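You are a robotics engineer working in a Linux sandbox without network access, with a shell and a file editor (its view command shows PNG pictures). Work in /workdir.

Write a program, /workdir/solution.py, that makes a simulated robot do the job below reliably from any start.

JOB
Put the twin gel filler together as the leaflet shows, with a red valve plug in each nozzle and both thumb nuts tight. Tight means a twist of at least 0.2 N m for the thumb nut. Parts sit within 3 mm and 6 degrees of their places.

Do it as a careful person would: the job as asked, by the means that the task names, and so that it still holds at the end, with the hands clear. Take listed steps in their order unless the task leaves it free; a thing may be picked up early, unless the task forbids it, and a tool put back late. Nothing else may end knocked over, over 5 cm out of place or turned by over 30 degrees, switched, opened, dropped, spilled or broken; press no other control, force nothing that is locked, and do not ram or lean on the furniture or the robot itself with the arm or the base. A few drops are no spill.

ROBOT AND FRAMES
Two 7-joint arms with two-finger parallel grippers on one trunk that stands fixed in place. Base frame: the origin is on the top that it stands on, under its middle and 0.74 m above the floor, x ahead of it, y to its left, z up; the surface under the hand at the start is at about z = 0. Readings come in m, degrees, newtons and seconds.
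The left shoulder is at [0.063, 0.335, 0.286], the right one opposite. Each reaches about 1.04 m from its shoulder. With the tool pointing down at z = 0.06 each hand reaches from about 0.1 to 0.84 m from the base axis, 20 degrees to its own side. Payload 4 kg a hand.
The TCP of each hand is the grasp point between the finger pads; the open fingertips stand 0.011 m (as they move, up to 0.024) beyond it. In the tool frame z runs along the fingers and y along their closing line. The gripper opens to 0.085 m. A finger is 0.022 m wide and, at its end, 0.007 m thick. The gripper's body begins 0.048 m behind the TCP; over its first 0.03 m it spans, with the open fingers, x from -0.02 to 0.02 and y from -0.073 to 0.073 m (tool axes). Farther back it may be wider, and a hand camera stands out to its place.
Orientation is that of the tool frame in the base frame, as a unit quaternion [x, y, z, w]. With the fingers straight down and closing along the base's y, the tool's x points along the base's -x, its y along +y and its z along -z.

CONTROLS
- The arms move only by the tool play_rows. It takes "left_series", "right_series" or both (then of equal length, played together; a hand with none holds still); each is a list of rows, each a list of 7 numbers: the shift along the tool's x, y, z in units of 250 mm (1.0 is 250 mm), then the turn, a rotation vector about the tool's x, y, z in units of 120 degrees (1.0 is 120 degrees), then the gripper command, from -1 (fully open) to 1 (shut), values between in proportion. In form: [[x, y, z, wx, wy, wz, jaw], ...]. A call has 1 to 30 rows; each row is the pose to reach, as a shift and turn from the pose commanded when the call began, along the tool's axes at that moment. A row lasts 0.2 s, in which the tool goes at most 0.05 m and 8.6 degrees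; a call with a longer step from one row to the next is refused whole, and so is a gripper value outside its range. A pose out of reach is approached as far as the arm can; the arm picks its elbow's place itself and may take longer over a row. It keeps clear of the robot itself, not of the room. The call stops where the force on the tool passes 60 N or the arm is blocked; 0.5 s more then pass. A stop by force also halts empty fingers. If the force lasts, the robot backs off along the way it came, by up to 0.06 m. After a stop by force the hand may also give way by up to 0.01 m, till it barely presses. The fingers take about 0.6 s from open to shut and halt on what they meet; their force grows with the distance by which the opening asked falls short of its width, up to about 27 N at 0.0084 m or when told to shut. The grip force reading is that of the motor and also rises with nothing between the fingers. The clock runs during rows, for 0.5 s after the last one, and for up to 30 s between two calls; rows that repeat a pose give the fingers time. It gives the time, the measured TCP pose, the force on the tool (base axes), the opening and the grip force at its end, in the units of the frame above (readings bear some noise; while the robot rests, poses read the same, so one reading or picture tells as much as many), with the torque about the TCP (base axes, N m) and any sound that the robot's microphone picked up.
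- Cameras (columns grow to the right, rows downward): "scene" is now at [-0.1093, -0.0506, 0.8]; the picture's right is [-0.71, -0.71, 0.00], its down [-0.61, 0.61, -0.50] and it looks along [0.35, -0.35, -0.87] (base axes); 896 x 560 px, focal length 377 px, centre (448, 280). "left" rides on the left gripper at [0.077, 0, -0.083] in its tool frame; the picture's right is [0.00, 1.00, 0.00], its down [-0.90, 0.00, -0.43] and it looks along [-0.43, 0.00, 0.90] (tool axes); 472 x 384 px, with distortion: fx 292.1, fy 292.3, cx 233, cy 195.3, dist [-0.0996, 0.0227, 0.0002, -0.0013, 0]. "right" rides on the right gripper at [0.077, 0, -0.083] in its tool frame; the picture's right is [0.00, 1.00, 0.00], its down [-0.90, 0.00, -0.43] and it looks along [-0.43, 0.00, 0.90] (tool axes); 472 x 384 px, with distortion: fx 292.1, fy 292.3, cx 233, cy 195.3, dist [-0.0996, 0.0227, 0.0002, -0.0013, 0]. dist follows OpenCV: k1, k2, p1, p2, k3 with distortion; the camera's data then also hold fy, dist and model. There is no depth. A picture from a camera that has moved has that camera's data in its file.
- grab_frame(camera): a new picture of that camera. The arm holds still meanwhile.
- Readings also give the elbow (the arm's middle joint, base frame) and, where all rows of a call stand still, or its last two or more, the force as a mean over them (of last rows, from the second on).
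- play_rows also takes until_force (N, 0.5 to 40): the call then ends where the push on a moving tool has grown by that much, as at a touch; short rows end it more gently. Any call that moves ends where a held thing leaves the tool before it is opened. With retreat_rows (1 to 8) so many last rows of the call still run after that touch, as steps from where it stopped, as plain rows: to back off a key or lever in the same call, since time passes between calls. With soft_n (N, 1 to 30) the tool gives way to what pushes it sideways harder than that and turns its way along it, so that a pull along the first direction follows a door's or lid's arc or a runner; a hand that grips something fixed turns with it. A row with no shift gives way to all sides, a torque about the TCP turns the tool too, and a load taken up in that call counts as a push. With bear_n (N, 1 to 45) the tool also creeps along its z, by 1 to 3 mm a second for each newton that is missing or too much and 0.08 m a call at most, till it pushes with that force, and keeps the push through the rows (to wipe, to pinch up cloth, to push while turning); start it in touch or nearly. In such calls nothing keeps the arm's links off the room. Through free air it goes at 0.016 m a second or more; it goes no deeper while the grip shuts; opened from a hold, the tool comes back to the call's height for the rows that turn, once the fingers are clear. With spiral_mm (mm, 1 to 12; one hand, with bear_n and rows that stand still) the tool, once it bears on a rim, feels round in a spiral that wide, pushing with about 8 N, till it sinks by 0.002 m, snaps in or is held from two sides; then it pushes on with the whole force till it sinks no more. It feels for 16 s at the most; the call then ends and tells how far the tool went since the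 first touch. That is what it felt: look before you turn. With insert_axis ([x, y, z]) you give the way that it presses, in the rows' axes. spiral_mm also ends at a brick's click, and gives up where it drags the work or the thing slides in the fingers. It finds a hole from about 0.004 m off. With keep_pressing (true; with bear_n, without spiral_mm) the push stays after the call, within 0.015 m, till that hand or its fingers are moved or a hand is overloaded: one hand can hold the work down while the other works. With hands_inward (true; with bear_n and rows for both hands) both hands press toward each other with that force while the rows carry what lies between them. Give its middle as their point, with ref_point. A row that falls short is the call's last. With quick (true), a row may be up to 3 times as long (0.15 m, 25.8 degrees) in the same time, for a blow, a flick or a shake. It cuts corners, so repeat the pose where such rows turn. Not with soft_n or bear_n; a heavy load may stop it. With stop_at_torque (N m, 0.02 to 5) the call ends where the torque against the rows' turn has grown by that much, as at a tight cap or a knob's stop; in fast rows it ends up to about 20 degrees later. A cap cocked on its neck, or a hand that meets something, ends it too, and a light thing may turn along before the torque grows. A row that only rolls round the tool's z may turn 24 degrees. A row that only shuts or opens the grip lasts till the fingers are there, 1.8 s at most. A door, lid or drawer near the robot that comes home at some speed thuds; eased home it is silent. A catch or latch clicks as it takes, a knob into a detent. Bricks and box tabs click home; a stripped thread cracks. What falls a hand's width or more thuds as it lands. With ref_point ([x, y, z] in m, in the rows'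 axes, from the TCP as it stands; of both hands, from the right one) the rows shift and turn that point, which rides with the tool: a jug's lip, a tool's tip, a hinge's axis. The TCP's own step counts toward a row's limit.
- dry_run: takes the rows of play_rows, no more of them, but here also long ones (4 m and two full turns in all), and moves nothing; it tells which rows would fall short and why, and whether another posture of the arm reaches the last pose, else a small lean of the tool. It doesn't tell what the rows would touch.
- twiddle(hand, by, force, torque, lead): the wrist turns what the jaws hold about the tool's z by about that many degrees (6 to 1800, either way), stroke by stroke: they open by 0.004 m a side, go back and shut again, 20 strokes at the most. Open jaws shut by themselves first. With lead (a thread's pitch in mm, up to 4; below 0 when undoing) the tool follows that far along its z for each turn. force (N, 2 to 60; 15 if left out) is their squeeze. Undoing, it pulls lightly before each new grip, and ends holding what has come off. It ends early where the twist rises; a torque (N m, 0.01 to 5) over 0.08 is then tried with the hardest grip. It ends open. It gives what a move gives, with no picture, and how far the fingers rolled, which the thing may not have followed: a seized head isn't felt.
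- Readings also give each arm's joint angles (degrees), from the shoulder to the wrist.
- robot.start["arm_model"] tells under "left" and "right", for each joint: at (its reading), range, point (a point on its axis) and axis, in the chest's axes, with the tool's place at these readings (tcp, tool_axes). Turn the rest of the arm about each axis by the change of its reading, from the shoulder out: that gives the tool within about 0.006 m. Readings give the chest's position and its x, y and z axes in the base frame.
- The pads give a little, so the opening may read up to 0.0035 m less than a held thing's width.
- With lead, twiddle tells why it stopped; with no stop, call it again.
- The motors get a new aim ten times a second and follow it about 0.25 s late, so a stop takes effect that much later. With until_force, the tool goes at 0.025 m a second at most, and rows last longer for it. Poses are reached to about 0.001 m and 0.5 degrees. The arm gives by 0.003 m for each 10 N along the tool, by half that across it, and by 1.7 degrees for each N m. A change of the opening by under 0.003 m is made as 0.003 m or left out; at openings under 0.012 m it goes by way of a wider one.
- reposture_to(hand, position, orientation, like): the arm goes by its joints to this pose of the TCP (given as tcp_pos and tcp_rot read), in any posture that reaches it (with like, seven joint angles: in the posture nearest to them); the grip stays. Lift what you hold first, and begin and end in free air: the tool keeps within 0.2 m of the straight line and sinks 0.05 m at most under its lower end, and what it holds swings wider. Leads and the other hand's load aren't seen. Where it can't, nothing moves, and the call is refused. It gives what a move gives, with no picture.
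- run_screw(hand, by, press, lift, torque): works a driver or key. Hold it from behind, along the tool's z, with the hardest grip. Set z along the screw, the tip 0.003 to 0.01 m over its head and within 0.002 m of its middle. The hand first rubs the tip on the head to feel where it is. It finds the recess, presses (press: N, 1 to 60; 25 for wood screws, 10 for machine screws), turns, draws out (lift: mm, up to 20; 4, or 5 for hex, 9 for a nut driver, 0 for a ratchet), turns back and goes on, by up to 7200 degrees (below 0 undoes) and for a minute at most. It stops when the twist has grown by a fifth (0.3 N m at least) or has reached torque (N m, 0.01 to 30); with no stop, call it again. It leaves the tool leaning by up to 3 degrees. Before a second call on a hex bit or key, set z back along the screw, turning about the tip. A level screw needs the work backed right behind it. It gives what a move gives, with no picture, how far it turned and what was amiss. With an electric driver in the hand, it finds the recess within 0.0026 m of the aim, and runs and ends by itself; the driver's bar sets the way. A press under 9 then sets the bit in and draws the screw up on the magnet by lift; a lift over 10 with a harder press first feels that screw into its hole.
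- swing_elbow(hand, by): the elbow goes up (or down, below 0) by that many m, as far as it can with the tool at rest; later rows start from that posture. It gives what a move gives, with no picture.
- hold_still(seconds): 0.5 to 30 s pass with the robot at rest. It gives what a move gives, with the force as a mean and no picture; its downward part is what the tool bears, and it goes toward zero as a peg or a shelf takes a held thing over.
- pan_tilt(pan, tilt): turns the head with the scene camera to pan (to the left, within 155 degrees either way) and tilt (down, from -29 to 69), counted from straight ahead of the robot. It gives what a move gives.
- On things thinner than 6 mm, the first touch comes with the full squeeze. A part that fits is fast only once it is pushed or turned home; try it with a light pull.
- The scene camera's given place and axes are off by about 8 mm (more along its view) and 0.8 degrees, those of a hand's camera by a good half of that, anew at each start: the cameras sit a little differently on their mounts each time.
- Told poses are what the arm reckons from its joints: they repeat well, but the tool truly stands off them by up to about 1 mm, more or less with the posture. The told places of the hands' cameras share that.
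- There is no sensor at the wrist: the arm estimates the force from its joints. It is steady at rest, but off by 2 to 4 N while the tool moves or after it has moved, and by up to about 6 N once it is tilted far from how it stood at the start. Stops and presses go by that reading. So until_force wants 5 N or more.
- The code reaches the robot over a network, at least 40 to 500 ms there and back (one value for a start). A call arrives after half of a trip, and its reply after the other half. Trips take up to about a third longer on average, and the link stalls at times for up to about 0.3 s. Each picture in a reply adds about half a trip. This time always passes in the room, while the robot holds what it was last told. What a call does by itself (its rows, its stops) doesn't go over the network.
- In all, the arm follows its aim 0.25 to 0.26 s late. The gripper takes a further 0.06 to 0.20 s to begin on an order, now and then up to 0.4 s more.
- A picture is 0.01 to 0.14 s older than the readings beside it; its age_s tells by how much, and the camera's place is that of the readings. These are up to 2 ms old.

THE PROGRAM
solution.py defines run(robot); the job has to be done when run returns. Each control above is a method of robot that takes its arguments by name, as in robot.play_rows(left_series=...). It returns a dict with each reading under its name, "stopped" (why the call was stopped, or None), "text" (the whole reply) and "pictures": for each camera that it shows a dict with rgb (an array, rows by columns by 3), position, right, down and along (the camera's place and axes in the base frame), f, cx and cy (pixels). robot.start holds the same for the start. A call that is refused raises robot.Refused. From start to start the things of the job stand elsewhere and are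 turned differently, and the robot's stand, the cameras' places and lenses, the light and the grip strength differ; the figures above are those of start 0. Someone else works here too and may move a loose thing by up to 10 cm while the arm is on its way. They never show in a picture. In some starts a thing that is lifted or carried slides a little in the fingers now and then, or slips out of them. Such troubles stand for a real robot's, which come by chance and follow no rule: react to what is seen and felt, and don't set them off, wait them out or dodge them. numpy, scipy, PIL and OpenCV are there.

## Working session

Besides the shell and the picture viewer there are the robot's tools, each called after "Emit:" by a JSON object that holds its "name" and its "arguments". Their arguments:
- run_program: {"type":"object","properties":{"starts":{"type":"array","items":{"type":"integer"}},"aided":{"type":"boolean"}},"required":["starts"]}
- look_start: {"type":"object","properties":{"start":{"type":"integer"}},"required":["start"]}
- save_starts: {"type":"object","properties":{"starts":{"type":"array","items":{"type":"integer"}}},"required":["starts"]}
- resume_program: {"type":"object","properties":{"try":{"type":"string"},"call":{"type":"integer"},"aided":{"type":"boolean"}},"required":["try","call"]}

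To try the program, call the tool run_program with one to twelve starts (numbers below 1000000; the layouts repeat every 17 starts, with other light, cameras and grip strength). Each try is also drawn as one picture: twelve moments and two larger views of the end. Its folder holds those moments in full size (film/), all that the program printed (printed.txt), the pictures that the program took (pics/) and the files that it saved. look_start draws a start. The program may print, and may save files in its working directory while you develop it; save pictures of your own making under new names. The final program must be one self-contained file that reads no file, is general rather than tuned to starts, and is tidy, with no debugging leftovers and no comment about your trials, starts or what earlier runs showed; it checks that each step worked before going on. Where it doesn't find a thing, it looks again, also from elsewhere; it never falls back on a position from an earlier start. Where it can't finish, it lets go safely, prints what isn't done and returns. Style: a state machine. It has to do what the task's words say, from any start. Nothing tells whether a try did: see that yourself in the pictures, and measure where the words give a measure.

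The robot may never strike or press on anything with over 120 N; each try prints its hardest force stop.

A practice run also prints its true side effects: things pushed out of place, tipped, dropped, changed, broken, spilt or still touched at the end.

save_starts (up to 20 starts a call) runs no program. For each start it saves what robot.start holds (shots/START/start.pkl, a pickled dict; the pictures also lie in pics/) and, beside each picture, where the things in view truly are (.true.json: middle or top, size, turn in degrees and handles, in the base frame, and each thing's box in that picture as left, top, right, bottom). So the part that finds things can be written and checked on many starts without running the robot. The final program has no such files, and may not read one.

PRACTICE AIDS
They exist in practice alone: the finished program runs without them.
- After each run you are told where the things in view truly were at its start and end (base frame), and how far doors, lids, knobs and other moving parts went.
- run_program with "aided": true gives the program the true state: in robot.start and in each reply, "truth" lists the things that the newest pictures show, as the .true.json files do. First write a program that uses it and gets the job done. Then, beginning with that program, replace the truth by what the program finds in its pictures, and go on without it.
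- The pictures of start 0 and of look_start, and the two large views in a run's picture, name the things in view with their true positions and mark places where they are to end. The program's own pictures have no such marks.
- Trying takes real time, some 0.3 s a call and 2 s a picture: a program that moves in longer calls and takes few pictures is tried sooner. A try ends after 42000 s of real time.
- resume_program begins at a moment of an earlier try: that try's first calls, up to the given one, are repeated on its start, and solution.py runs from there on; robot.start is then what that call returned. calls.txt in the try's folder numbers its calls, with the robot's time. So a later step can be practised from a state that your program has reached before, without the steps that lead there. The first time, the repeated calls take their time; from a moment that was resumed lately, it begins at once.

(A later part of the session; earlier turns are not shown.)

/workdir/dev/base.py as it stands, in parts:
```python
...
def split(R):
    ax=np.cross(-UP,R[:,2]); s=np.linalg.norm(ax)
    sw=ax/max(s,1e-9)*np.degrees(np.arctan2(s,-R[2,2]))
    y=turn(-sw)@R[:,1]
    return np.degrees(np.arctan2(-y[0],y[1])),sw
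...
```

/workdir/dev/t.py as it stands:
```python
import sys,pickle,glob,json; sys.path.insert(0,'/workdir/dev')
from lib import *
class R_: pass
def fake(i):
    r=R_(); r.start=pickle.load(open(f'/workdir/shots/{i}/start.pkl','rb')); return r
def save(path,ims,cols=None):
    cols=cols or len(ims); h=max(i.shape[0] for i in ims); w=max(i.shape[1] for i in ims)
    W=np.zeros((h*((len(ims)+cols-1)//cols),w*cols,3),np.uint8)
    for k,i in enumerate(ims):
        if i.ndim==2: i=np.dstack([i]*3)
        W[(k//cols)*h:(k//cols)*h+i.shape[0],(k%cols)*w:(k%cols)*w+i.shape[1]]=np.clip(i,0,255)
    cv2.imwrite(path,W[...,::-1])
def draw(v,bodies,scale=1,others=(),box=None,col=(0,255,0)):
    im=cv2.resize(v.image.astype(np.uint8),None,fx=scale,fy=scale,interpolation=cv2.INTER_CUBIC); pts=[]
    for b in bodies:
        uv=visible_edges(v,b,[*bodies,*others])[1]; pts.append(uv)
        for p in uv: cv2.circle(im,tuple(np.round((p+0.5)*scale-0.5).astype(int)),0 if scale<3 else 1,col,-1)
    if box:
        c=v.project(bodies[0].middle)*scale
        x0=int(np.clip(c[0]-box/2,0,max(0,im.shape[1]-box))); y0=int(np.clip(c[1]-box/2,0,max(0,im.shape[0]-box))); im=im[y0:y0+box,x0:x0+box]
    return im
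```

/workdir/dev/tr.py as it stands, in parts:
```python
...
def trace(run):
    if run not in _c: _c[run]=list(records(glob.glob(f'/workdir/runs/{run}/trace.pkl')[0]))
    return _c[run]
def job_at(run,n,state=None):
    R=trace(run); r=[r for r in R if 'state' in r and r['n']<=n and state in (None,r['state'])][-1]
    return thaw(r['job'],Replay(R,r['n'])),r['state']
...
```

```bash
cd /workdir && sed -n 1,330p src/70_job.py
```

```text
# ---------------------------------------------------------------- the job

@dataclass
class Step:
    """A part and its place, as the leaflet shows it."""
    kind: str
    x: float                              # along the base, from its middle
    z: float                              # over the base's foot
    lead: float                           # the straight way down into the place
    centred_on: str = "base"
    lean: float = 30                      # the most that the grasp may lean
    aside: float = 0                      # how far to the side the camera sees past the part
    entered: float = 4                    # how far short of the place a light push may end
    push: float = 0                       # the force that takes it further in the grip


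def pair(kind, x, *arguments, **options):
    return [Step(kind, side * x, *arguments, **options) for side in (-1, 1)]


STEPS = [
    Step("pan", 0, 12, 6, entered=2.2),
    Step("nozzle plate", 0, 72, 96, aside=65),
    *pair("nozzle", BORE_X, 54, 26, "nozzle plate"),
    *pair("plug", BORE_X, 83, 12, "nozzle", lean=15, entered=15, push=45),
    *pair("barrel", BORE_X, 88, 15, "nozzle"),
    *pair("piston", BORE_X, 95, 49, "barrel", lean=25, entered=46.5, push=30),
    Step("clamp plate", 0, 144, 46, aside=65),
    *pair("nut", POST_X, 152, 16, lean=0, entered=11),
    Step("bar", 0, 178, 12, "piston", aside=30, entered=8, push=15),
]
MOUTHS = {        # the points of a part at which the next one enters
    "nozzle plate": [(-BORE_X, 0, 8), (BORE_X, 0, 8)], "nozzle": [(0, 0, 41)], "barrel": [(0, 0, 56)], "piston": [(0, 0, 95)],
}
SURVEY = [        # points of the board and the directions from which to look at them
    (-260, 110, 180), (-260, -80, 0), (-30, -80, 180), (-30, 120, 90),
    (190, 120, 180), (190, -80, 0), (380, -80, 0), (380, 110, 0),
]
UNSEEN = Shape().block(520, 260, 0, 105, opaque=False)    # where a loose part may stand, in the board's frame
PITCH = 1.25
TIGHT = 0.22      # N m
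CLEAR = 245       # the TCP's height at which the fingers are above the filler
TOUCH = 7         # N
STROKE = 150      # the wrist's turn on a nut; more would swing the elbow low
PATIENCE = 20     # setbacks in one step


class Job:
    """The state machine: each state is a method that does one thing, checks it and returns the next state."""

    def __init__(self, robot):
        self.robot = robot
        self.arm = self.plan = self.board = None
        self.done = 0                     # steps
        self.setbacks = 0                 # in the present step
        self.task = None
        self.which = 0                    # of the poses of the task's place
        self.misses = 0                   # of that place
        self.as_seen = None               # the held part's pose in the tool frame by the last picture alone
        self.sought = None                # the point about which to look for parts
        self.hemmed_in = None             # a part that no grasp reaches
        self.inspected = set()            # parts that were found from near by
        self.doubted = np.zeros(3)        # where a part looked wrong from above; found there again, it is trusted
        self.last_views = []              # what the next search may use
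        self.clamp_top = 0.0              # as the fingertips felt it

    def run(self):
        state = self.find_bench
        while state:
            try:
                state = state()
            except self.robot.Refused as refusal:
                state = None if state == self.give_up else self.retry(f"a call was refused ({refusal})", self.give_up)
        if self.done < len(STEPS):
            print("Not done:", ", ".join(step.kind for step in STEPS[self.done:]))

    # ------------------------------------------------------------ what the states share

    @property
    def step(self):
        return STEPS[self.done]

    @property
    def base(self):
        return self.plan.filler[0]

    @property
    def held(self):
        return Body(self.plan.load.kind, self.arm.T @ self.plan.load.T)

    @property
    def final(self):
        """Whether the task takes the part to its place in the filler."""
        return self.task.place.on is self.base

    def retry(self, reason, state):
        """The state that deals with a setback, unless there have been too many."""
        self.setbacks += 1
        print(f"{self.step.kind}: {reason}")
        return state if self.setbacks < PATIENCE else self.give_up

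    def lost(self, reason, part):
        """Forget the part, and look for it about where it was."""
        if part in self.plan.loose:
            self.plan.loose.remove(part)
        self.sought = np.array([*part.middle[:2], 25])
        return self.retry(reason, self.search)

    def hold_failed(self, reason):
        """The state that follows when carrying went wrong."""
        self.arm.grip(0)
        if self.arm.opening > 1.2:
            return self.retry(reason, self.set_aside)
        part, self.plan.load = self.held, None
        return self.lost("it slipped out of the fingers", part)

    def take_stock(self, views):
        """Bring the list of loose parts up to date with the views."""
        plan = self.plan
        for part in list(plan.loose):
            if sum(view.sees(apply(part.T, part.shape.core), set(plan.things) - {part}).mean() for view in views) > 1.5:
                copy = Body(part.kind, part.T)
                refine({copy: (2, 2, 0.5, 0, 0, 1)}, views, set(plan.things) - {part})
                if looks_right(copy, views, set(plan.things) - {part}) < 0.2:
                    plan.loose.remove(part)
        for kind in ("clamp plate", "pan", "bar", "nut", "plug", "nozzle plate", "nozzle", "piston", "barrel"):
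            missing = sum(step.kind == kind for step in STEPS) - sum(thing.kind == kind for thing in plan.things)
            if missing > 0:
                plan.loose += find_parts(kind, missing, views, plan.things)

    def look_carefully(self, look):
        """The views that look() takes while the hand stays above any loose part, known or not."""
        self.arm.rise(160)
        self.plan.fixed.append(Body("unseen", self.board.T, UNSEEN))
        views = look()
        self.plan.fixed.pop()
        return views

    def look_over_board(self):
        sights = [(apply(self.board.T, (x, y, 0)), heading(self.board.T[:3, 0]) + yaw) for x, y, yaw in SURVEY]
        return self.look_carefully(partial(self.plan.look_at, sights, 350))

    def seat(self):
        """The present step's place in the base's frame, centred on what truly takes the part."""
        step = self.step
        mouths = [point for part in self.plan.filler if part.kind == step.centred_on
                  for point in apply(inv(self.base.T) @ part.T, MOUTHS.get(part.kind, np.zeros((0, 3))))
                  if abs(point[0] - step.x) < 40]
        x, y, _ = np.mean(mouths, axis=0) if mouths else (step.x, 0, 0)
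        yaw = wrap(2 * heading(mouths[1] - mouths[0])) / 2 if len(mouths) == 2 else 0
        return shift(x, y, step.z) @ turn(z=yaw)

    def final_place(self):
        return Place(self.base, spins(self.step.kind, self.seat()), self.step.lead)

    def goal(self):
        place = self.final_place() if self.final else self.task.place
        return place.on.T @ place.poses[self.which]

    def aim(self, height):
        """The tool's pose that puts the held part so far over its goal."""
        return shift(z=height) @ self.goal() @ inv(self.plan.load.T)

    def gap(self):
        """How far the held part is above its goal."""
        return (self.arm.reading @ self.plan.load.T)[2, 3] - self.goal()[2, 3]

    def choose_pose(self):
        """Pick the place's pose that suits the way the part is held; true if there is one."""
        place, tool = self.task.place, inv(self.plan.load.T)
        turning = [norm(rotation_vector(inv(self.arm.T) @ place.on.T @ T @ tool)) for T in place.poses]
        score = rate_place(self.plan, place, tool, self.task.grasp.loose, least=-1.5) - 0.02 * np.array(turning)
        self.which = score.argmax()
        return np.isfinite(score.max())

    def take_load(self, part):
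        """Measure how the part that was just gripped lies in the fingers."""
        arm, grasp = self.arm, self.task.grasp
        view = arm.look()
        off = inv(arm.T) @ part.T @ grasp.T
        held = Body(part.kind, arm.T @ shift(off[0, 3], 0, off[2, 3]) @ turn(y=rotation_vector(off)[1]) @ inv(grasp.T))
        unsure = 0 if part.resting else 1
        refine({held: (1, 0.5, 0.5 * unsure, 0, 1.5 * unsure, 0.5)}, [view], axes=arm.T[:3, :3])
        seen = fit_held(held, view)
        if seen.score > edge_match(held, [view]) + 0.3:
            held = seen
        self.plan.loose.remove(part)
        self.plan.load = Body(part.kind, inv(arm.T) @ held.T)
        self.as_seen = inv(arm.T) @ seen.T

    def see_load(self, view):
        """Look whether the part has moved in the fingers; by how many degrees it has swung, or None if it isn't there."""
        arm, load = self.arm, self.plan.load
        seen = fit_held(Body(load.kind, arm.T @ self.as_seen), view)
        if not arm.holds(self.task.grasp.width) or seen.score < 0.25:
            return None
        if pixels_apart(seen, arm.T @ self.as_seen, view) < 1.5:
            return 0
        before, self.as_seen = load.T, inv(arm.T) @ seen.T
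        load.T = self.as_seen
        return angle_between(before[:3, 2], load.T[:3, 2])

    def see_place(self, view, slack):
        """Measure where the place is; true if it is in the view as expected."""
        plan = self.plan
        others = [*plan.things, self.held]
        group = tuple(plan.filler) if self.final else (self.board,)
        refine({group: (slack, slack, 0, 0, 0, slack / 4)}, [view], others)
        if not self.final:
            return True
        mates = [part for part in plan.filler[1:] if part.kind == self.step.centred_on]
        if mates:
            refine({part: (slack / 3, slack / 3, 0, 0, 0, 0) for part in mates}, [view], others, spreads=(2, 1.5, 1.2))
        return max(edge_match(part, [view], others) for part in plan.filler) > 0.35

    def tool_over(self, T, opening, part):
        """The best pose of the upright tool with its fingertips at T, or None."""
        tools = np.array([T @ downward(yaw) @ shift(z=-fingertip(opening)) for yaw in range(0, 360, 15)])
        score = self.plan.rate(np.stack([shift(z=up) @ tools for up in (1, 15, 35)], 1), opening, 0, [part])
        score -= 0.03 * norm(rotation_vector(inv(self.arm.T) @ tools), axis=1)
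        return tools[score.argmax()] if np.isfinite(score.max()) else None

    def feel(self, part, opening, force=0):
        """Touch the part's top with the fingertips, and press on it; how far it is above where it belongs, or None."""
        arm, step = self.arm, STEPS[self.plan.filler.index(part) - 1]
        x, y, z = apply(part.T, (0, 0, part.shape.height))
        top = self.base.T[2, 3] + step.z + part.shape.height
        tool = self.tool_over(shift(x, y, top), opening, part)
        if tool is None:
            return None
        above = max(z - top, 0) + 8
        arm.rise(tool[2, 3] + above + 10)
        arm.grip(opening)
        if not (self.plan.travel(shift(z=above + 10) @ tool) and arm.move(shift(z=above) @ tool)):
            return None
        touched = not arm.lower(above + 7, TOUCH)
        if touched and force:
            arm.bear(force)
        arm.look()
        height = arm.T[2, 3] - tool[2, 3]
        arm.back_off(25)
        part.T[2, 3] = top + height - part.shape.height
        return height if touched else None

    # ------------------------------------------------------------ states: finding

    def find_bench(self):
        """Find the board with the head's camera, and choose the arm."""
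        robot = self.robot
        T = find_board([View(robot.start["pictures"]["scene"], Camera())])
        for pan, down in itertools.product((0, -45, 45, -90, 90), (60, 45)):
            if T is None:
                robot.pan_tilt(pan=pan, tilt=down)
                T = find_board([View(robot.grab_frame(camera="scene")["pictures"]["scene"], Camera())])
        if T is None:
            print("The board is nowhere to be seen.")
            return None
        self.board = Body("board", T)
        self.arm, idle = sorted((Arm(robot, side) for side in ("left", "right")), key=lambda arm: norm(arm.shoulder - T[:3, 3]))
        self.plan = Planner(self.arm)
        outward = shift(*idle.shoulder[:2]) @ turn(z=np.copysign(60, idle.shoulder[1]))
        idle.rise(380)
        idle.move(outward @ shift(300, 0, 400) @ downward(yaw_and_lean(idle.T)[0] - heading(idle.T[:3, 3] - idle.shoulder)))
        self.arm.rise(320)
        return self.survey

    def survey(self):
        """Look over the board, set the hand's camera right by it, and find everything."""
        plan, board = self.plan, self.board
        behind = Shape().block(330, 200, 0, 268, y=440, opaque=False)
        plan.fixed += [Body("unseen", board.T @ shift(*BOARD_PLACES["base"]), Shape().block(130, 70, 0, 168, opaque=False)),
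                       Body("unseen", board.T, behind)]
        views = self.look_over_board()
        del plan.fixed[-2:]
        base, *plates = calibrate(views, board) if len(views) > 4 else (None,)
        if not base or edge_match(board, views, [base, *plates]) < 0.5:
            self.setbacks += 4
            return self.retry("the board wasn't made out", self.survey)
        plan.fixed += [board, find_leaflet(views, board) or Body("unseen", board.T, behind)]
        plan.filler = [base]
        plan.loose = [plate for plate in plates if edge_match(plate, views, [base]) > 0.5]
        for plate in plan.loose:
            plate.resting, plate.score, plate.margin = True, 1, 1
        found = edge_match(base, views) > 0.55 or find_filler(views, plan.filler, plan.fixed)
        self.take_stock(views)
        return self.choose if found else self.retry("the base wasn't found", self.find_base)

    def search(self):
        """Look from several sides where a part should be, and over the whole board if it isn't there."""
        plan, views = self.plan, self.last_views
        known, self.last_views = set(plan.loose), []
        self.arm.grip(40)
        for distance in (240, 380):
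            look = partial(plan.look_round, self.sought, distance, (0, 30, -30)[self.setbacks % 3])
            self.take_stock(views + self.look_carefully(look))
            found = [part for part in plan.loose if part not in known and part.kind == self.step.kind]
            if found:
                self.inspected.update(part for part in found if norm(part.middle - self.sought) < 60)
                return self.choose
        self.take_stock(self.look_over_board())
        return self.choose

    def find_base(self):
        """Look again for the filler, which isn't where it was."""
        plan = self.plan
        self.arm.rise(CLEAR + 70)
        views = plan.look_round(self.base.T[:3, 3], 450)
        if not find_filler(views, plan.filler, plan.fixed):
            self.setbacks += 3
            return self.retry("the base wasn't found", self.find_base)
        return self.carry if plan.load else self.choose

    # ------------------------------------------------------------ states: moving a part

    def choose(self):
        """Decide which part to take and how: straight to its place if a grasp allows it, else to a rest first."""
        plan, step = self.plan, self.step
        parts = sorted((part for part in plan.loose if part.kind == step.kind), key=lambda part: -part.score)
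        if not parts:
            self.setbacks += 3
            self.sought = self.base.middle * (1, 1, 0.3)
            return self.retry("none was found", self.search)
        parts = [part for part in parts if norm(part.middle - (self.base.T @ self.seat())[:3, 3]) < 70 and part.T[2, 3] > 15] or parts
        for part in parts:
            if part not in self.inspected and (part.score < 0.45 or tilt(part.T) > 30 or not part.resting):
                plan.loose.remove(part)
                self.sought, self.setbacks = part.middle, self.setbacks + 1
                return self.search if self.setbacks < PATIENCE else self.give_up
        upright = [grasp for grasp in grasps(step.kind) if grasp.lean <= step.lean]
        tasks = [task for part in parts for task in ways_to_take(plan, part, upright)[:8]]
```

```bash
cd /workdir && sed -n 331,600p src/70_job.py; cat dev/tr.py dev/h_spy.py
```

```text
        self.task = best_task(plan, tasks, self.final_place())
        for part in parts:
            tasks = [] if self.task else ways_to_take(plan, part, grasps(step.kind))
            for place in rests(plan, self.board, part) if tasks else ():
                self.task = self.task or best_task(plan, tasks, place)
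        if self.task:
            return self.pick
        self.setbacks += 1
        if parts[0] not in self.inspected:
            return self.lost("no grasp reaches it as it was seen", parts[0])
        self.hemmed_in = parts[0]
        return self.retry("no grasp reaches it", self.shove)

    def shove(self):
        """Push a part that no grasp reaches into the open."""
        arm, part = self.arm, self.hemmed_in
        found = way_to_shove(self.plan, self.board, part)
        if not found:
            self.setbacks += 2
            return self.lost("it can't be pushed free", part)
        tool, way = found
        arm.grip(0)
        if self.plan.travel(shift(z=50) @ tool):
            if arm.move(tool, until_force=TOUCH + 2):
                arm.move(shift(*way) @ tool, until_force=TOUCH + 2)
                part.T = shift(*(arm.T - tool)[:3, 3] - 10 * unit(way)) @ part.T
                arm.move(shift(*-6 * unit(way)) @ arm.T)
            arm.rise(tool[2, 3] + 50)
        return self.lost("pushed aside", part)

    def pick(self):
        """Look at the part from above the grasp, take it and lift it."""
        arm, plan, task = self.arm, self.plan, self.task
        part = task.part
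        part.T = task.T
        arm.grip(task.opening)
        if not plan.travel(part.T @ task.grasp.T @ shift(z=-HOVER)):
            return self.lost("the hand didn't get to it", part)
        view = arm.look()
        before = part.middle
        refine({part: (3, 3, 0, 0, 0, 3) if part.resting else (3, 3, 0.5, 1.5, 1.5, 3)}, [view], plan.things)
        if looks_right(part, [view], plan.things) < 0.27 or norm(part.middle - before) > 5:
            part.T = task.T
            if norm(before - self.doubted) > 3:
                self.doubted, self.last_views = before, [view]
                return self.lost("it isn't where it was", part)
        tool = part.T @ task.grasp.T
        reached = arm.move(tool @ shift(z=-18)) and any(arm.move(tool, until_force=force) for force in (TOUCH + 2, TOUCH))
        if reached or norm((arm.T - tool)[:3, 3]) < 2:
            arm.grip(0)
        if not arm.holds(task.grasp.width) or arm.asked:
            arm.grip(task.opening)
            arm.back_off(HOVER)
            return self.lost("the grasp missed", part)
        self.take_load(part)
        arm.rise(arm.T[2, 3] + 40)
        self.misses = 0
        return self.carry

    def carry(self):
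        """Bring the part over its place, and see how it lies in the fingers and where the place is now."""
        arm, plan = self.arm, self.plan
        if not arm.holds(self.task.grasp.width) or not self.choose_pose():
            return self.hold_failed("it can't be put in place as it is held")
        over = self.aim(self.task.place.lead + 25)
        aside = self.step.aside * self.final * self.base.T[:3, 1]
        if not any(arm.holds(self.task.grasp.width) and plan.travel(shift(*side * aside) @ over) for side in (-1, 1)):
            return self.hold_failed("no way leads to its place")
        view = arm.look()
        swung = self.see_load(view)
        if swung is None:
            return self.hold_failed("it lies askew in the fingers")
        if not self.see_place(view, 2):
            return self.retry("the filler isn't where it was", self.find_base)
        return self.retry("it has swung in the fingers", self.carry) if swung > 5 else self.line_up

    def line_up(self):
        """Hold the part just over its place, and correct by one more picture."""
        arm, lead = self.arm, self.task.place.lead
        if not arm.move(self.aim(lead + 7), 100):
            return self.hold_failed("the way down is blocked")
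        view = arm.look()
        swung = self.see_load(view)
        if swung is None:
            return self.hold_failed("it lies askew in the fingers")
        if swung > 5:
            return self.back_out("it has swung in the fingers")
        self.see_place(view, 0.7)
        return self.insert if arm.move(self.aim(lead + 4)) else self.back_out("the way down is blocked")

    def insert(self):
        """Lower the part into its place; after a miss, feel for the opening."""
        arm, step, lead = self.arm, self.step, self.task.place.lead
        entered = (step.entered if self.final else 4) + 0.5 * min(self.misses, 2)
        if self.final and step.aside and lead > 20 and arm.lower(self.gap() - lead + 12, TOUCH):
            swung = self.see_load(arm.look())
            if swung is None or swung > 3:
                return self.back_out("it caught on a post")
        arm.lower(self.gap() + 5, TOUCH)
        if self.gap() > entered and self.misses % 2:
            arm.bear(TOUCH + 2, spiral=4)
            arm.lower(self.gap() + 5, TOUCH)
        if self.gap() > entered or not arm.holds(self.task.grasp.width):
            return self.back_out(f"it stopped {self.gap():.0f} mm short")
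        return self.push if self.final and step.push and self.gap() > 1.5 else self.release

    def push(self):
        """Push a part that sits tight further in."""
        arm, step = self.arm, self.step
        if step.kind == "plug":
            arm.bear(step.push, spiral=4)
            if self.gap() < 4:
                arm.move(shift(*np.clip((self.base.T @ shift(step.x) - arm.T @ self.plan.load.T)[:2, 3], -2, 2)) @ arm.T)
                self.see_place(arm.look(), 2)
        else:
            arm.lower(self.gap() + 1 + 0.3 * step.push, step.push)
        return self.release if self.gap() < step.lead - 4 else self.back_out("it didn't go in")

    def back_out(self, reason):
        self.misses += 1
        self.arm.rise(self.aim(self.task.place.lead + 20)[2, 3])
        if not self.arm.holds(self.task.grasp.width) or self.misses > 3:
            return self.hold_failed(reason)
        return self.retry(reason, self.carry)

    def release(self):
        """Let go, back off, and see that the part stays as it was put."""
        arm, plan = self.arm, self.plan
        part = Body(plan.load.kind, shift(z=max(self.gap(), 0) * (self.final and self.step.entered > 4)) @ self.goal())
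        put = part.T
        arm.grip(self.task.grasp.loose)
        plan.load = None
        arm.back_off(45)
        view = arm.look()
        refine({part: (1.5, 1.5, 0, 1, 1, 1)}, [view], plan.things)
        stays = edge_match(part, [view], plan.things) > 0.28 and norm((part.T - put)[:3, 3]) < 3.5
        part.T = shift(*(part.middle - apply(put, part.shape.middle))[:2]) @ put
        if tilt(put) > 30:
            return self.lost("laid on its side for a better grasp", part)
        if not stays or self.final and part.kind == "pan" and lodged(part, view, plan.things) > 2:
            arm.rise(CLEAR)
            return self.lost("it didn't stay as it was put", part)
        if self.final:
            plan.filler.append(part)
            return {"nut": self.run_down, "clamp plate": self.gauge}.get(part.kind, self.press if self.step.push else self.advance)
        part.resting, part.score, part.margin = True, 1, 1.5
        plan.loose.append(part)
        self.inspected.add(part)
        arm.rise(150)
        return self.retry("set down for a better grasp", self.choose)

    def set_aside(self):
        """Put down what the fingers hold, however it lies in them, and look for it there."""
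        return self.lost("put down to be taken anew", self.put_down())

    def put_down(self):
        """Lower the held part onto a free spot and let go; the part as it was then."""
        arm, plan, part = self.arm, self.plan, self.held
        foot = (*part.middle[:2], apply(part.T, part.shape.hull)[:, 2].min())
        for spot in free_spots(plan, self.board, part.middle):
            if plan.travel(shift(*apply(self.board.T, spot) + 30 * UP - foot) @ part.T @ inv(plan.load.T)):
                break
        arm.lower(arm.T[2, 3], TOUCH)
        arm.grip(max(arm.opening + 10, 14))
        part, plan.load = self.held, None
        arm.back_off(HOVER)
        return part

    # ------------------------------------------------------------ states: making fast

    def unfit(self, reason):
        """Count the last part as loose again."""
        self.task.part = self.plan.filler.pop()
        self.task.part.resting, self.task.part.score = True, 1
        self.plan.loose.append(self.task.part)
        self.inspected.add(self.task.part)
        self.arm.rise(CLEAR)
        return self.retry(reason, self.choose)

    def press(self):
        """Feel with the fingertips that the part is home, and press it there if it isn't."""
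        for force in (0, 45, 45):
            height = self.feel(self.plan.filler[-1], 0, force)
            if height is not None and abs(height) < 2:
                return self.advance
        return self.unfit("it didn't go home")

    def gauge(self):
        """Feel that the clamp plate lies on the barrels; the nuts are measured against that height."""
        self.clamp_top = self.feel(self.plan.filler[-1], 14)
        if self.clamp_top is None or abs(self.clamp_top) > 2.5:
            return self.unfit("it doesn't lie on the barrels")
        return self.advance

    def reach_nut(self, nut):
        """Put the open fingers about the nut, with the wrist ready for a stroke; true if they came there."""
        grasp = next(grasp for grasp in grasps("nut") if not grasp.lean)
        tools = np.array([nut.T @ turn(z=yaw) @ grasp.T for yaw in range(0, 360, 5)])
        tool = tools[np.abs(self.arm.posture(tools)[3] - STROKE / 2).argmin()]
        self.arm.grip(grasp.loose)
        return (self.plan.travel(shift(z=35) @ tool) and self.arm.move(shift(z=18) @ tool)
                and self.arm.move(tool, until_force=TOUCH + 2))

    def run_down(self):
        """Screw the nut down till it nearly touches: tightened alone, it would lever the clamp plate up."""
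        arm, nut = self.arm, self.plan.filler[-1]
        height = self.feel(nut, 14)
        if height is None or height > self.step.entered:
            return self.unfit("it doesn't sit on the thread")
        way = height - self.clamp_top - 0.4
        if way < 0.5:
            return self.tighten if self.step.x > 0 else self.advance
        count = int(np.ceil(way / PITCH * 360 / STROKE))
        stroke = way / PITCH * 360 / count
        if self.reach_nut(nut):
            for k in range(count):
                if not (arm.roll(0, stroke, way / count, stop_at_torque=0.5) and arm.roll(36, -stroke * (k < count - 1))):
                    break
        arm.grip(36)
        arm.back_off(35)
        self.setbacks += 2
        return self.run_down if self.setbacks < PATIENCE else self.retry("it doesn't screw down", self.give_up)

    def tighten(self):
        """Turn the nuts by turns as hard as the fingers can; from the second round on, try each against the twist."""
        arm, tight = self.arm, 0
        for visit, nut in enumerate((self.plan.filler[-1], self.plan.filler[-2]) * 4):
            reached = self.reach_nut(nut)
            for ready in (STROKE / 2, 30) if reached else ():
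                arm.roll(0, STROKE, stop_at_torque=0.7)
                arm.roll(36, arm.twist - ready)
            if reached and visit > 1:
                arm.call("twiddle", by=45, force=30, torque=TIGHT)
            tight = tight + 1 if "torque asked" in (arm.reply["stopped"] or "") else 0
            arm.grip(36)
            arm.back_off(35)
            if tight == 2:
                return self.advance
        return self.retry("the nuts don't get tight", self.give_up)

    def advance(self):
        print(f"{self.step.kind}: in place")
        self.done, self.setbacks = self.done + 1, 0
        self.arm.rise(CLEAR)
        return self.choose if self.done < len(STEPS) else self.finish

    # ------------------------------------------------------------ states: ending

    def finish(self):
        self.arm.rise(CLEAR + 80)
        print("The filler is put together.")

    def give_up(self):
        """Let go safely, and take the hand out of the way."""
        if self.plan and self.plan.load:
            self.put_down()
        if self.plan:
            self.arm.rise(CLEAR + 80)


def run(robot):
    Job(robot).run()
from t import *
import lib, time
np.set_printoptions(precision=1,suppress=True,linewidth=220)
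exec(open('/workdir/dev/h_spy.py').read().split('STATES =')[0],lib.__dict__)
from lib import thaw,records
NAMES = {'drip pan': 'pan', 'valve plug': 'plug', 'push bar': 'bar', 'thumb nut': 'nut','filler base':'base'}
class Replay:
    class Refused(Exception): pass
    def __init__(s,R,n): s.start=R[0]['start']; s.q=[r for r in R if 'call' in r and r['n']>n]
    def __getattr__(s,k):
        def call(**a):
            r=s.q.pop(0); assert r['call']==k,(r['call'],k,r['n']); return r['reply']
        return call
_c={}
def trace(run):
    if run not in _c: _c[run]=list(records(glob.glob(f'/workdir/runs/{run}/trace.pkl')[0]))
    return _c[run]
def job_at(run,n,state=None):
    R=trace(run); r=[r for r in R if 'state' in r and r['n']<=n and state in (None,r['state'])][-1]
    return thaw(r['job'],Replay(R,r['n'])),r['state']
def view_at(run,n,j=None):
    R=trace(run); j=j or job_at(run,n)[0]; r=[r for r in R if r.get('call')=='grab_frame' and r['n']==n][0]
    w=[q for q in R if 'reply' in q and q['n']<n and q['call']!='grab_frame'][-1]['reply'][j.arm.side+'_gripper_width']*1000
    v=View(r['reply']['pictures'][j.arm.side],j.arm.camera); v.fingers=Body('fingers',v.told@inv(TOLD_MOUNT),finger_shape(w)); v.truth=r['reply'].get('truth'); return v
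def show(run,a=0,b=9999,kinds=()):
    R=trace(run); j=thaw([r for r in R if 'state' in r][0]['job'],Replay(R,0))
    for r in R[1:]:
        if 'state' in r:
            j=thaw(r['job'],Replay(R,0))
            if a<=r['n']<=b:
                x=''
                if r['state']=='pick': x=f"lean {j.task.grasp.lean} at {j.task.part.middle} tilt {tilt(j.task.part.T):.0f} final {j.final}"
                if j.plan and j.plan.load: L=j.task.grasp.T@j.plan.load.T; x=f'load off {L[:3,3]} {rotation_vector(L)}'
                print(f"== {r['n']} {r['state']} {j.step.kind if j.done<14 else ''} {x}")
        elif a<=r['n']<=b and 'reply' in r:
            o=r['reply']; s=j.arm.side if j.arm else 'right'; Bi=inv(j.base.T) if j.plan and j.plan.filler else np.eye(4)
            if r['call']=='grab_frame':
                T=[t for t in o.get('truth') or [] if NAMES.get(t['name'],t['name']) in (*kinds,j.step.kind if j.done<14 else '')]
                tcp=apply(Bi,(View(o['pictures'][s],Camera()).told@inv(TOLD_MOUNT))[:3,3]) if s in o['pictures'] else ''
                print(f"  {r['n']} look {tcp}",*[f"{t['name'][-6:]}{apply(Bi,1000*np.array(t['centre']))}t{t['tilt']}" for t in T])
            else:
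                ar={k:(round(v,1) if isinstance(v,float) else v) for k,v in r['args'].items() if 'series' not in k and k not in('hand','insert_axis')}
                print(f"  {r['n']} {o['time']} {r['call'][:4]} {ar or ''} {apply(Bi,1000*np.array(o[s+'_tcp_pos']))} w{1000*o[s+'_gripper_width']:.1f} F{np.array(o[s+'_contact_force'])@Bi[:3,:3].T} {(o['stopped'] or '')[:45]} {o.get('sound') or ''}")
        elif 'refused' in r: print(r['n'],'REFUSED',r['refused'])
def states(run):
    R=trace(run); last=None
    for r in R:
        if 'state' in r:
            j=thaw(r['job'],Replay(R,0))
            if j.done!=last: last=j.done; print('\n',j.step.kind if j.done<14 else 'end',end=': ')
            print(r['n'],r['state'],end=', ')
    print()
if __name__=='__main__':
    if len(sys.argv)==2: states(sys.argv[1])
    else: show(sys.argv[1],int(sys.argv[2]),int(sys.argv[3]),sys.argv[4:])
import pickle, io, json, time, types, traceback
class _P(pickle.Pickler):
    def persistent_id(s, o):
        if isinstance(o, Spy): return ('robot',)
        if o is TABLE: return ('g', 'TABLE')
        if o is UNSEEN: return ('g', 'UNSEEN')
        if isinstance(o, Shape):
            for k, v in SHAPES.items():
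                if v is o: return ('shape', k)
        if isinstance(o, type) and globals().get(o.__name__) is o and o.__module__ == Job.__module__: return ('g', o.__name__)
class _U(pickle.Unpickler):
    def persistent_load(s, p):
        return s.robot if p[0] == 'robot' else SHAPES[p[1]] if p[0] == 'shape' else globals()[p[1]]
def freeze(job):
    f = io.BytesIO(); _P(f).dump(job); return f.getvalue()
def thaw(blob, robot):
    u = _U(io.BytesIO(blob)); u.robot = robot; job = u.load()
    for k, v in Job(robot).__dict__.items(): job.__dict__.setdefault(k, v)
    if job.plan:
        job.plan.__dict__.setdefault('shunned', []); job.arm.__dict__.setdefault('sense', 1 if job.arm.side == 'right' else -1)
        for t in job.plan.fixed: t.kind = t.kind.replace('column', 'trunk')
    return job
def records(path):
    with open(path, 'rb') as f:
        while True:
            try: yield pickle.load(f)
            except EOFError: return
class Spy:
    def __init__(s, robot):
        s.robot = robot; s.start = robot.start; s.n = 0; s.f = open('trace.pkl', 'wb'); s.Refused = robot.Refused
    def put(s, **r): pickle.dump(r, s.f); s.f.flush()
    def __getattr__(s, k):
        fn = getattr(s.robot, k)
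        def call(**a):
            s.n += 1
            try: o = fn(**a)
            except s.Refused as e:
                s.put(n=s.n, call=k, args=a, refused=str(e)); raise
            s.put(n=s.n, call=k, args=a, reply={q: v for q, v in o.items() if q != 'pictures' or k == 'grab_frame'}, cpu=time.process_time(), wall=time.time()); return o
        return call
STATES = [k for k, v in vars(Job).items() if k in "find_bench survey search find_base shove choose pick carry line_up insert push release set_aside press gauge run_down tighten advance finish give_up check inspect".split()]
def _traced(name, fn):
    def state(self):
        if isinstance(self.robot, Spy) and self.robot.f: self.robot.put(n=self.robot.n, state=name, job=freeze(self))
        return fn(self)
    state.__name__ = name
    return state
for _k in STATES: setattr(Job, _k, _traced(_k, getattr(Job, _k)))
def run(robot):
    spy = Spy(robot)
    if robot.start['time'] > 0:
        want = json.load(open('/workdir/dev/resume.json'))
        for name, n in want:
            R = list(records(f'/workdir/runs/{name}/trace.pkl'))
            if any(r.get('call') and r['n'] == n and abs(r.get('reply', {}).get('time', -9) - robot.start['time']) < 0.06 for r in R) or len(want) == 1: break
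        spy.start = R[0]['start']; spy.put(n=0, start=spy.start); spy.n = n
        for r in R[1:]:
            if r['n'] <= n and 'call' in r: spy.put(**r)
        r = [r for r in R if r['n'] == n and 'state' in r][0]
        job = thaw(r['job'], spy); job.find_bench = getattr(job, r['state'])
        first = job.find_bench
        def begin():
            del job.find_bench
            return first()
        job.find_bench = begin
    else:
        spy.put(n=0, start=robot.start); job = Job(spy)
    try: job.run()
    except Exception: traceback.print_exc(limit=-3)
    spy.put(n=spy.n, state='end', job=freeze(job))
```

```bash
cd /workdir/dev && python3 - <<'E'
from tr import *
R=trace('029_start12')
for r in R:
    if r.get('n',0)>=573 and 'reply' in r:
        o=r['reply']; s='right'
        j=None
        T=[t for t in o.get('truth') or [] if 'nut' in t['name']]
        ar={k:v for k,v in r['args'].items() if 'series' not in k and k!='hand'}
        if r['call']=='grab_frame': continue
        ser=r['args'].get('right_series') or r['args'].get('left_series')
        print(r['n'],o['time'],r['call'][:5],ar,'rot',round(ser[-1][5]*120) if ser else '', 'w',round(o[s+'_gripper_width']*1000,1),'g',o[s+'_grasp_force'],'Tz',o[s+'_torque'][2],(o['stopped'] or '')[:60], [(t.get('turn'),round(t['centre'][2]*1000,1)) for t in T])
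        if r['n']>640: break
E
cat ../runs/029_start12/printed.txt | tail -20
```

```text
573 1180.5 play_ {} rot 0 w 14.1 g 0.0 Tz -0.18  [(None, 167.0), (None, 166.0)]
574 1182.0 play_ {} rot 0 w 33.8 g 0.0 Tz -0.19  [(None, 167.0), (None, 166.0)]
575 1186.6 play_ {} rot -140 w 33.8 g 0.0 Tz -0.01  [(None, 167.0), (None, 166.0)]
576 1187.7 play_ {} rot 0 w 33.8 g 0.1 Tz -0.07  [(None, 167.0), (None, 166.0)]
577 1189.3 play_ {'until_force': 9} rot 0 w 33.8 g 0.0 Tz -0.12  [(None, 167.0), (None, 166.0)]
578 1192.7 play_ {'stop_at_torque': 0.7} rot 150 w 25.1 g 24.5 Tz 0.02  [(None, 166.0), (None, 166.0)]
579 1195.9 play_ {} rot -151 w 35.7 g 0.1 Tz 0.01  [(None, 166.0), (None, 166.0)]
580 1199.1 play_ {'stop_at_torque': 0.7} rot 150 w 25.5 g 24.4 Tz 0.0  [(None, 166.0), (None, 166.0)]
581 1202.3 play_ {} rot -105 w 35.7 g 0.0 Tz -0.07  [(None, 166.0), (None, 166.0)]
582 1203.4 play_ {} rot 0 w 35.7 g 0.0 Tz -0.07  [(None, 166.0), (None, 166.0)]
583 1204.5 play_ {} rot 0 w 35.7 g 0.1 Tz -0.03  [(None, 166.0), (None, 166.0)]
584 1206.2 play_ {} rot 0 w 32.7 g 0.2 Tz -0.04  [(None, 166.0), (None, 166.0)]
585 1208.9 play_ {} rot -29 w 32.7 g 0.1 Tz 0.05  [(None, 166.0), (None, 166.0)]
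586 1210.0 play_ {} rot 0 w 32.7 g 0.0 Tz -0.1  [(None, 166.0), (None, 166.0)]
587 1212.4 play_ {'until_force': 9} rot 0 w 32.7 g 0.1 Tz 0.03  [(None, 166.0), (None, 166.0)]
588 1215.9 play_ {'stop_at_torque': 0.7} rot 150 w 25.5 g 25.1 Tz 0.19  [(None, 166.0), (None, 166.0)]
589 1220.3 play_ {} rot -152 w 35.7 g 0.1 Tz -0.05  [(None, 166.0), (None, 166.0)]
590 1224.8 play_ {'stop_at_torque': 0.7} rot 150 w 25.5 g 24.9 Tz 0.33  [(None, 166.0), (None, 166.0)]
591 1227.5 play_ {} rot -105 w 35.7 g 0.1 Tz -0.1  [(None, 166.0), (None, 166.0)]
592 1228.7 play_ {} rot 0 w 35.7 g 0.0 Tz -0.11  [(None, 166.0), (None, 166.0)]
593 1230.5 play_ {} rot 0 w 35.7 g 0.0 Tz -0.09  [(None, 166.0), (None, 166.0)]
594 1232.2 play_ {} rot 0 w 32.7 g 0.1 Tz -0.12  [(None, 166.0), (None, 166.0)]
595 1235.6 play_ {} rot -59 w 32.7 g 0.2 Tz -0.08  [(None, 166.0), (None, 166.0)]
596 1236.9 play_ {} rot 0 w 32.7 g 0.1 Tz -0.05  [(None, 166.0), (None, 166.0)]
597 1238.5 play_ {'until_force': 9} rot 0 w 32.7 g 0.0 Tz -0.08  [(None, 166.0), (None, 166.0)]
598 1242.7 play_ {'stop_at_torque': 0.7} rot 150 w 25.5 g 24.9 Tz 0.11  [(None, 166.0), (None, 166.0)]
599 1246.4 play_ {} rot -151 w 35.7 g 0.0 Tz -0.03  [(None, 166.0), (None, 166.0)]
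600 1250.6 play_ {'stop_at_torque': 0.7} rot 150 w 25.8 g 24.7 Tz 0.15  [(None, 166.0), (None, 166.0)]
601 1254.1 play_ {} rot -105 w 36.1 g 0.0 Tz -0.05  [(None, 166.0), (None, 166.0)]
602 1269.1 twidd {'by': 45, 'force': 30, 'torque': 0.22} rot  w 39.1 g 0.2 Tz 0.03  [(None, 166.0), (None, 166.0)]
603 1270.7 play_ {} rot 0 w 36.1 g 0.1 Tz 0.04  [(None, 166.0), (None, 166.0)]
604 1271.8 play_ {} rot 0 w 36.1 g 0.1 Tz -0.09  [(None, 166.0), (None, 166.0)]
605 1273.4 play_ {} rot 0 w 32.7 g 0.1 Tz -0.1  [(None, 166.0), (None, 166.0)]
606 1277.3 play_ {} rot -72 w 33.1 g 0.0 Tz -0.18  [(None, 166.0), (None, 166.0)]
607 1278.4 play_ {} rot 0 w 33.1 g 0.1 Tz -0.08  [(None, 166.0), (None, 166.0)]
608 1280.2 play_ {'until_force': 9} rot 0 w 33.1 g 0.2 Tz -0.05  [(None, 166.0), (None, 166.0)]
609 1283.7 play_ {'stop_at_torque': 0.7} rot 150 w 25.5 g 24.9 Tz 0.25  [(None, 166.0), (None, 166.0)]
610 1287.7 play_ {} rot -152 w 35.7 g 0.0 Tz 0.03  [(None, 166.0), (None, 166.0)]
611 1291.3 play_ {'stop_at_torque': 0.7} rot 150 w 25.5 g 24.5 Tz 0.24  [(None, 166.0), (None, 166.0)]
612 1294.2 play_ {} rot -105 w 35.7 g 0.1 Tz 0.05  [(None, 166.0), (None, 166.0)]
613 1307.5 twidd {'by': 45, 'force': 30, 'torque': 0.22} rot  w 39.5 g 0.0 Tz -0.11 the twist at the wrist rose to the torque asked for [(None, 166.0), (None, 166.0)]
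614 1309.2 play_ {} rot 0 w 35.7 g 0.0 Tz -0.11  [(None, 166.0), (None, 166.0)]
615 1310.3 play_ {} rot 0 w 35.7 g 0.1 Tz -0.13  [(None, 166.0), (None, 166.0)]
616 1311.9 play_ {} rot 0 w 32.3 g 0.1 Tz -0.14  [(None, 166.0), (None, 166.0)]
617 1315.5 play_ {} rot -72 w 32.3 g 0.2 Tz 0.02  [(None, 166.0), (None, 166.0)]
618 1316.5 play_ {} rot 0 w 32.3 g 0.0 Tz -0.07  [(None, 166.0), (None, 166.0)]
619 1318.2 play_ {'until_force': 9} rot 0 w 32.3 g 0.2 Tz -0.12  [(None, 166.0), (None, 166.0)]
620 1322.4 play_ {'stop_at_torque': 0.7} rot 150 w 25.5 g 24.7 Tz 0.01  [(None, 166.0), (None, 166.0)]
621 1325.6 play_ {} rot -151 w 35.7 g 0.2 Tz -0.03  [(None, 166.0), (None, 166.0)]
622 1329.2 play_ {'stop_at_torque': 0.7} rot 150 w 25.8 g 25.0 Tz 0.09  [(None, 166.0), (None, 166.0)]
623 1332.3 play_ {} rot -105 w 35.7 g 0.0 Tz -0.09  [(None, 166.0), (None, 166.0)]
624 1346.1 twidd {'by': 45, 'force': 30, 'torque': 0.22} rot  w 38.8 g 0.0 Tz -0.07  [(None, 166.0), (None, 166.0)]
625 1347.7 play_ {} rot 0 w 36.1 g 0.1 Tz -0.06  [(None, 166.0), (None, 166.0)]
626 1348.8 play_ {} rot 0 w 36.1 g 0.1 Tz 0.0  [(None, 166.0), (None, 166.0)]
627 1350.5 play_ {} rot 0 w 32.7 g 0.1 Tz -0.01  [(None, 166.0), (None, 166.0)]
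628 1354.2 play_ {} rot -74 w 33.1 g 0.0 Tz 0.08  [(None, 166.0), (None, 166.0)]
629 1355.4 play_ {} rot 0 w 33.1 g 0.0 Tz -0.03  [(None, 166.0), (None, 166.0)]
630 1357.0 play_ {'until_force': 9} rot 0 w 32.7 g 0.0 Tz -0.03  [(None, 166.0), (None, 166.0)]
631 1361.4 play_ {'stop_at_torque': 0.7} rot 150 w 25.5 g 24.7 Tz 0.26  [(None, 166.0), (None, 166.0)]
632 1364.6 play_ {} rot -152 w 35.7 g 0.0 Tz 0.01  [(None, 166.0), (None, 166.0)]
633 1368.7 play_ {'stop_at_torque': 0.7} rot 150 w 25.5 g 25.1 Tz 0.31  [(None, 166.0), (None, 166.0)]
634 1371.3 play_ {} rot -105 w 35.7 g 0.1 Tz -0.12  [(None, 166.0), (None, 166.0)]
635 1378.3 twidd {'by': 45, 'force': 30, 'torque': 0.22} rot  w 39.5 g 0.1 Tz -0.04  [(None, 166.0), (None, 166.0)]
636 1380.0 play_ {} rot 0 w 35.7 g 0.2 Tz -0.04  [(None, 166.0), (None, 166.0)]
637 1381.2 play_ {} rot 0 w 35.7 g 0.0 Tz -0.07  [(None, 166.0), (None, 166.0)]
638 1382.3 play_ {} rot 0 w 32.3 g 0.1 Tz -0.05  [(None, 166.0), (None, 166.0)]
639 1386.7 play_ {} rot -103 w 32.7 g 0.0 Tz -0.03  [(None, 166.0), (None, 166.0)]
640 1387.8 play_ {} rot 0 w 32.7 g 0.0 Tz -0.06  [(None, 166.0), (None, 166.0)]
641 1389.4 play_ {'until_force': 9} rot 0 w 32.7 g 0.0 Tz -0.06  [(None, 166.0), (None, 166.0)]
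nozzle: in place
plug: in place
plug: set down for a better grasp
plug: in place
barrel: in place
barrel: the grasp missed
barrel: in place
piston: it has swung in the fingers
piston: it has swung in the fingers
piston: it has swung in the fingers
piston: in place
piston: set down for a better grasp
piston: in place
clamp plate: it stopped 9 mm short
clamp plate: it has swung in the fingers
clamp plate: in place
nut: in place
nut: set down for a better grasp
nut: the nuts don't get tight
Not done: nut, bar
```

```bash
cd /workdir/dev && ls ../runs/029_start12 ; python3 - <<'E'
from tr import *
R=trace('029_start12')
r=[r for r in R if r.get('n')==602 and 'reply' in r][0]
print(r['reply']['text'][:1500])
print([t for t in r['reply']['truth'] if 'nut' in t['name']])
import glob
for run in ['029_start15','029_start34','029_start35','029_start45','029_start48','029_start12']:
    R=trace(run); a=[r['n'] for r in R if r.get('state')=='tighten'][0]; b=[r['n'] for r in R if r.get('state') in('advance','give_up') and r['n']>a][0]
    s=job_at(run,a)[0].arm.side
    print(run)
    line=''
    for r in R:
        if a<r.get('n',0)<=b and 'reply' in r:
            o=r['reply']
            if r['args'].get('stop_at_torque'): line+=f" {o[s+'_torque'][2]:.2f}(g{o[s+'_grasp_force']:.0f} w{o[s+'_gripper_width']*1000:.1f}{' STOP' if o['stopped'] else ''})"
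            if r['call']=='twiddle': line+=' TW:'+o['text'].split('\n')[0][:110]
            if r['args'].get('until_force'): line+='\n  '
    print(line)
E
```

```text
calls.txt
film
film.png
pics
printed.txt
solution.py
trace.pkl
time: 1269.1
left_tcp_pos: [0.2125, 0.5944, 0.4016]
left_tcp_rot: [0.736, -0.677, -0.001, -0.002]
left_contact_force: [-0.2, 0.9, -0.6]
left_mean force: [-0.18, 0.86, -0.7]
left_torque: [-0.15, -0.11, 0.04]
left_gripper_width: 0.0851
left_grasp_force: 0.0
left_joint angles: [-30.3, -2.5, 28.4, 91.4, 1.3, 90.6, 144.0]
left_elbow: [0.0439, 0.328, 0.7058]
right_tcp_pos: [0.4434, -0.2929, 0.1883]
right_tcp_rot: [0.998, -0.065, 0.001, 0.0]
right_contact_force: [-0.8, 0.0, -1.2]
right_mean force: [-0.93, 0.01, -0.96]
right_torque: [-0.11, -0.16, 0.03]
right_gripper_width: 0.0391
right_grasp_force: 0.2
right_joint angles: [12.4, 18.2, 9.1, 108.6, -3.5, 53.3, -9.0]
right_elbow: [0.1909, -0.3072, 0.685]
chest position: [-0.0, 0.0, 0.2856]
chest axes: [[1.0, 0.0, 0.0], [0.0, 1.0, 0.0], [0.0, 0.0, 1.0]]
head pan, tilt: [-18.5, 49.8]
fingers rolled: 45.0
strokes: 2
[{'name': 'thumb nut', 'centre': [0.442, -0.293, 0.166], 'size': [0.026, 0.026, 0.012], 'yaw': -4.0, 'tilt': 0, 'foot_top_z': [0.16, 0.172]}, {'name': 'thumb nut', 'centre': [0.555, -0.406, 0.166], 'size': [0.026, 0.026, 0.012], 'yaw': -123.0, 'tilt': 0, 'foot_top_z': [0.16, 0.172]}]
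029_start15

   0.11(g43 w25.6) 0.14(g42 w26.0)
   0.03(g42 w25.6) 0.06(g42 w26.0)
   0.14(g43 w26.0) 0.33(g43 w26.0) TW:time: 807.7
   0.08(g42 w25.6) 0.09(g43 w26.0) TW:time: 844.2
029_start34

   -0.09(g36 w25.5) 0.18(g36 w25.5)
   0.06(g36 w25.8) -0.01(g36 w25.5 STOP)
   -0.12(g36 w25.5 STOP) 0.27(g36 w25.5) TW:time: 999.0
   0.34(g35 w25.8) 0.36(g36 w25.8) TW:time: 1035.6
029_start35

   0.34(g38 w25.6) 0.25(g38 w25.3)
   0.04(g38 w25.3) -0.10(g38 w25.3)
   0.19(g38 w25.3) 0.08(g37 w25.3) TW:time: 803.9
   0.29(g38 w25.3) 0.02(g38 w25.3) TW:time: 838.9
029_start45

   0.20(g34 w25.1) 0.05(g34 w25.5)
   0.26(g34 w25.1) 0.15(g34 w25.1)
   0.20(g33 w25.5) 0.06(g33 w25.5) TW:time: 999.0
   0.22(g34 w25.1) 0.04(g33 w25.1) TW:time: 1037.0
   0.06(g34 w25.5) 0.15(g34 w25.5) TW:time: 1070.3
029_start48

   0.45(g42 w25.6) 0.26(g42 w25.2)
   0.42(g42 w25.6) 0.34(g42 w25.6)
   0.23(g42 w25.2) 0.15(g42 w25.2) TW:time: 917.9
   0.48(g41 w25.6) 0.60(g42 w25.6) TW:time: 952.8
029_start12

   0.02(g24 w25.1) 0.00(g24 w25.5)
   0.19(g25 w25.5) 0.33(g25 w25.5)
   0.11(g25 w25.5) 0.15(g25 w25.8) TW:time: 1269.1
   0.25(g25 w25.5) 0.24(g24 w25.5) TW:time: 1307.5
   0.01(g25 w25.5) 0.09(g25 w25.8) TW:time: 1346.1
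   0.26(g25 w25.5) 0.31(g25 w25.5) TW:time: 1378.3
   0.07(g25 w25.5) 0.03(g25 w25.8) TW:time: 1410.8
   0.15(g25 w25.5) 0.18(g25 w25.5) TW:time: 1450.8
```

```bash
cd /workdir/dev && cat > p11.py <<'E'
from tr import *
import sys
for run in sys.argv[1:]:
    R=trace(run); a=[r['n'] for r in R if r.get('state')=='tighten'][0]; b=[r['n'] for r in R if r.get('state') in('advance','give_up','end') and r['n']>a][0]
    s=job_at(run,a)[0].arm.side
    print(run)
    line=''; last=None
    for r in R:
        if a<=r.get('n',0)<=b and 'reply' in r:
            o=r['reply']
            T=sorted([t for t in o.get('truth') or [] if 'nut' in t['name']],key=lambda t:t['centre'][0]+t['centre'][1]*0.3)
            y=np.array([t['yaw'] for t in T])
            d=(last-y+60)%360-60 if last is not None and len(y)==len(last) else y*0
            last=y
            if r['args'].get('stop_at_torque'): line+=f" T{o[s+'_torque'][2]:.2f} turned{d.astype(int)}{' STOP' if o['stopped'] else ''}"
            elif r['call']=='twiddle': line+=f" TW{d.astype(int)} rolled {o['fingers rolled']} {o['strokes']} {(o['stopped'] or '')[:50]}"
            elif np.abs(d).max(initial=0)>1: line+=f' ({d.astype(int)})'
            if r['args'].get('until_force'): line+='\n  '
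    print(line)
E
python3 p11.py 029_start12 029_start15 029_start34 029_start35 029_start45 029_start48
```

```text
029_start12

   T0.02 turned[149   0] T0.00 turned[68  0]
   T0.19 turned[  0 104] T0.33 turned[0 0]
   T0.11 turned[0 0] T0.15 turned[0 0] TW[0 0] rolled 45.0 2 
   T0.25 turned[0 1] T0.24 turned[0 0] TW[0 0] rolled 14.0 2 the twist at the wrist rose to the torque asked fo
   T0.01 turned[0 0] T0.09 turned[0 0] TW[0 0] rolled 45.0 2 
   T0.26 turned[0 0] T0.31 turned[0 0] TW[0 0] rolled 45.0 1 
   T0.07 turned[0 0] T0.03 turned[0 0] TW[0 0] rolled 45.0 1 
   T0.15 turned[0 0] T0.18 turned[0 0] TW[0 0] rolled 11.0 2 the twist at the wrist rose to the torque asked fo
029_start15

   T0.11 turned[134   0] T0.14 turned[5 0]
   T0.03 turned[  1 122] T0.06 turned[0 1]
   T0.14 turned[0 0] T0.33 turned[0 0] TW[0 0] rolled 0.0 2 the twist at the wrist rose to the torque asked fo
   T0.08 turned[0 0] T0.09 turned[0 0] TW[0 0] rolled 27.0 2 the twist at the wrist rose to the torque asked fo
029_start34

   T-0.09 turned[151   0] T0.18 turned[146   0]
   T0.06 turned[  0 119] T-0.01 turned[0 0] STOP
   T-0.12 turned[0 0] STOP T0.27 turned[0 0] TW[0 0] rolled 1.0 2 the twist at the wrist rose to the torque asked fo
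   T0.34 turned[0 0] T0.36 turned[0 0] TW[0 0] rolled 1.0 2 the twist at the wrist rose to the torque asked fo
029_start35

   T0.34 turned[150   0] T0.25 turned[31  0]
   T0.04 turned[ 1 33] T-0.10 turned[0 1]
   T0.19 turned[0 0] T0.08 turned[0 0] TW[0 0] rolled 1.0 2 the twist at the wrist rose to the torque asked fo
   T0.29 turned[0 0] T0.02 turned[0 1] TW[0 0] rolled 19.0 2 the twist at the wrist rose to the torque asked fo
029_start45

   T0.20 turned[149   0] T0.05 turned[67  0]
   T0.26 turned[ 0 34] T0.15 turned[0 0]
   T0.20 turned[0 0] T0.06 turned[1 0] TW[0 0] rolled 45.0 1 
   T0.22 turned[0 1] T0.04 turned[0 0] TW[0 0] rolled 19.0 2 the twist at the wrist rose to the torque asked fo
   T0.06 turned[0 0] T0.15 turned[0 0] TW[0 0] rolled 0.0 2 the twist at the wrist rose to the torque asked fo
029_start48

   T0.45 turned[96 -1] T0.26 turned[5 0]
   T0.42 turned[ 0 23] T0.34 turned[0 1]
   T0.23 turned[0 0] T0.15 turned[0 0] TW[0 0] rolled 14.0 2 the twist at the wrist rose to the torque asked fo
   T0.48 turned[0 0] T0.60 turned[0 0] TW[ 0 -4] rolled 2.0 2 the twist at the wrist rose to the torque asked fo
```

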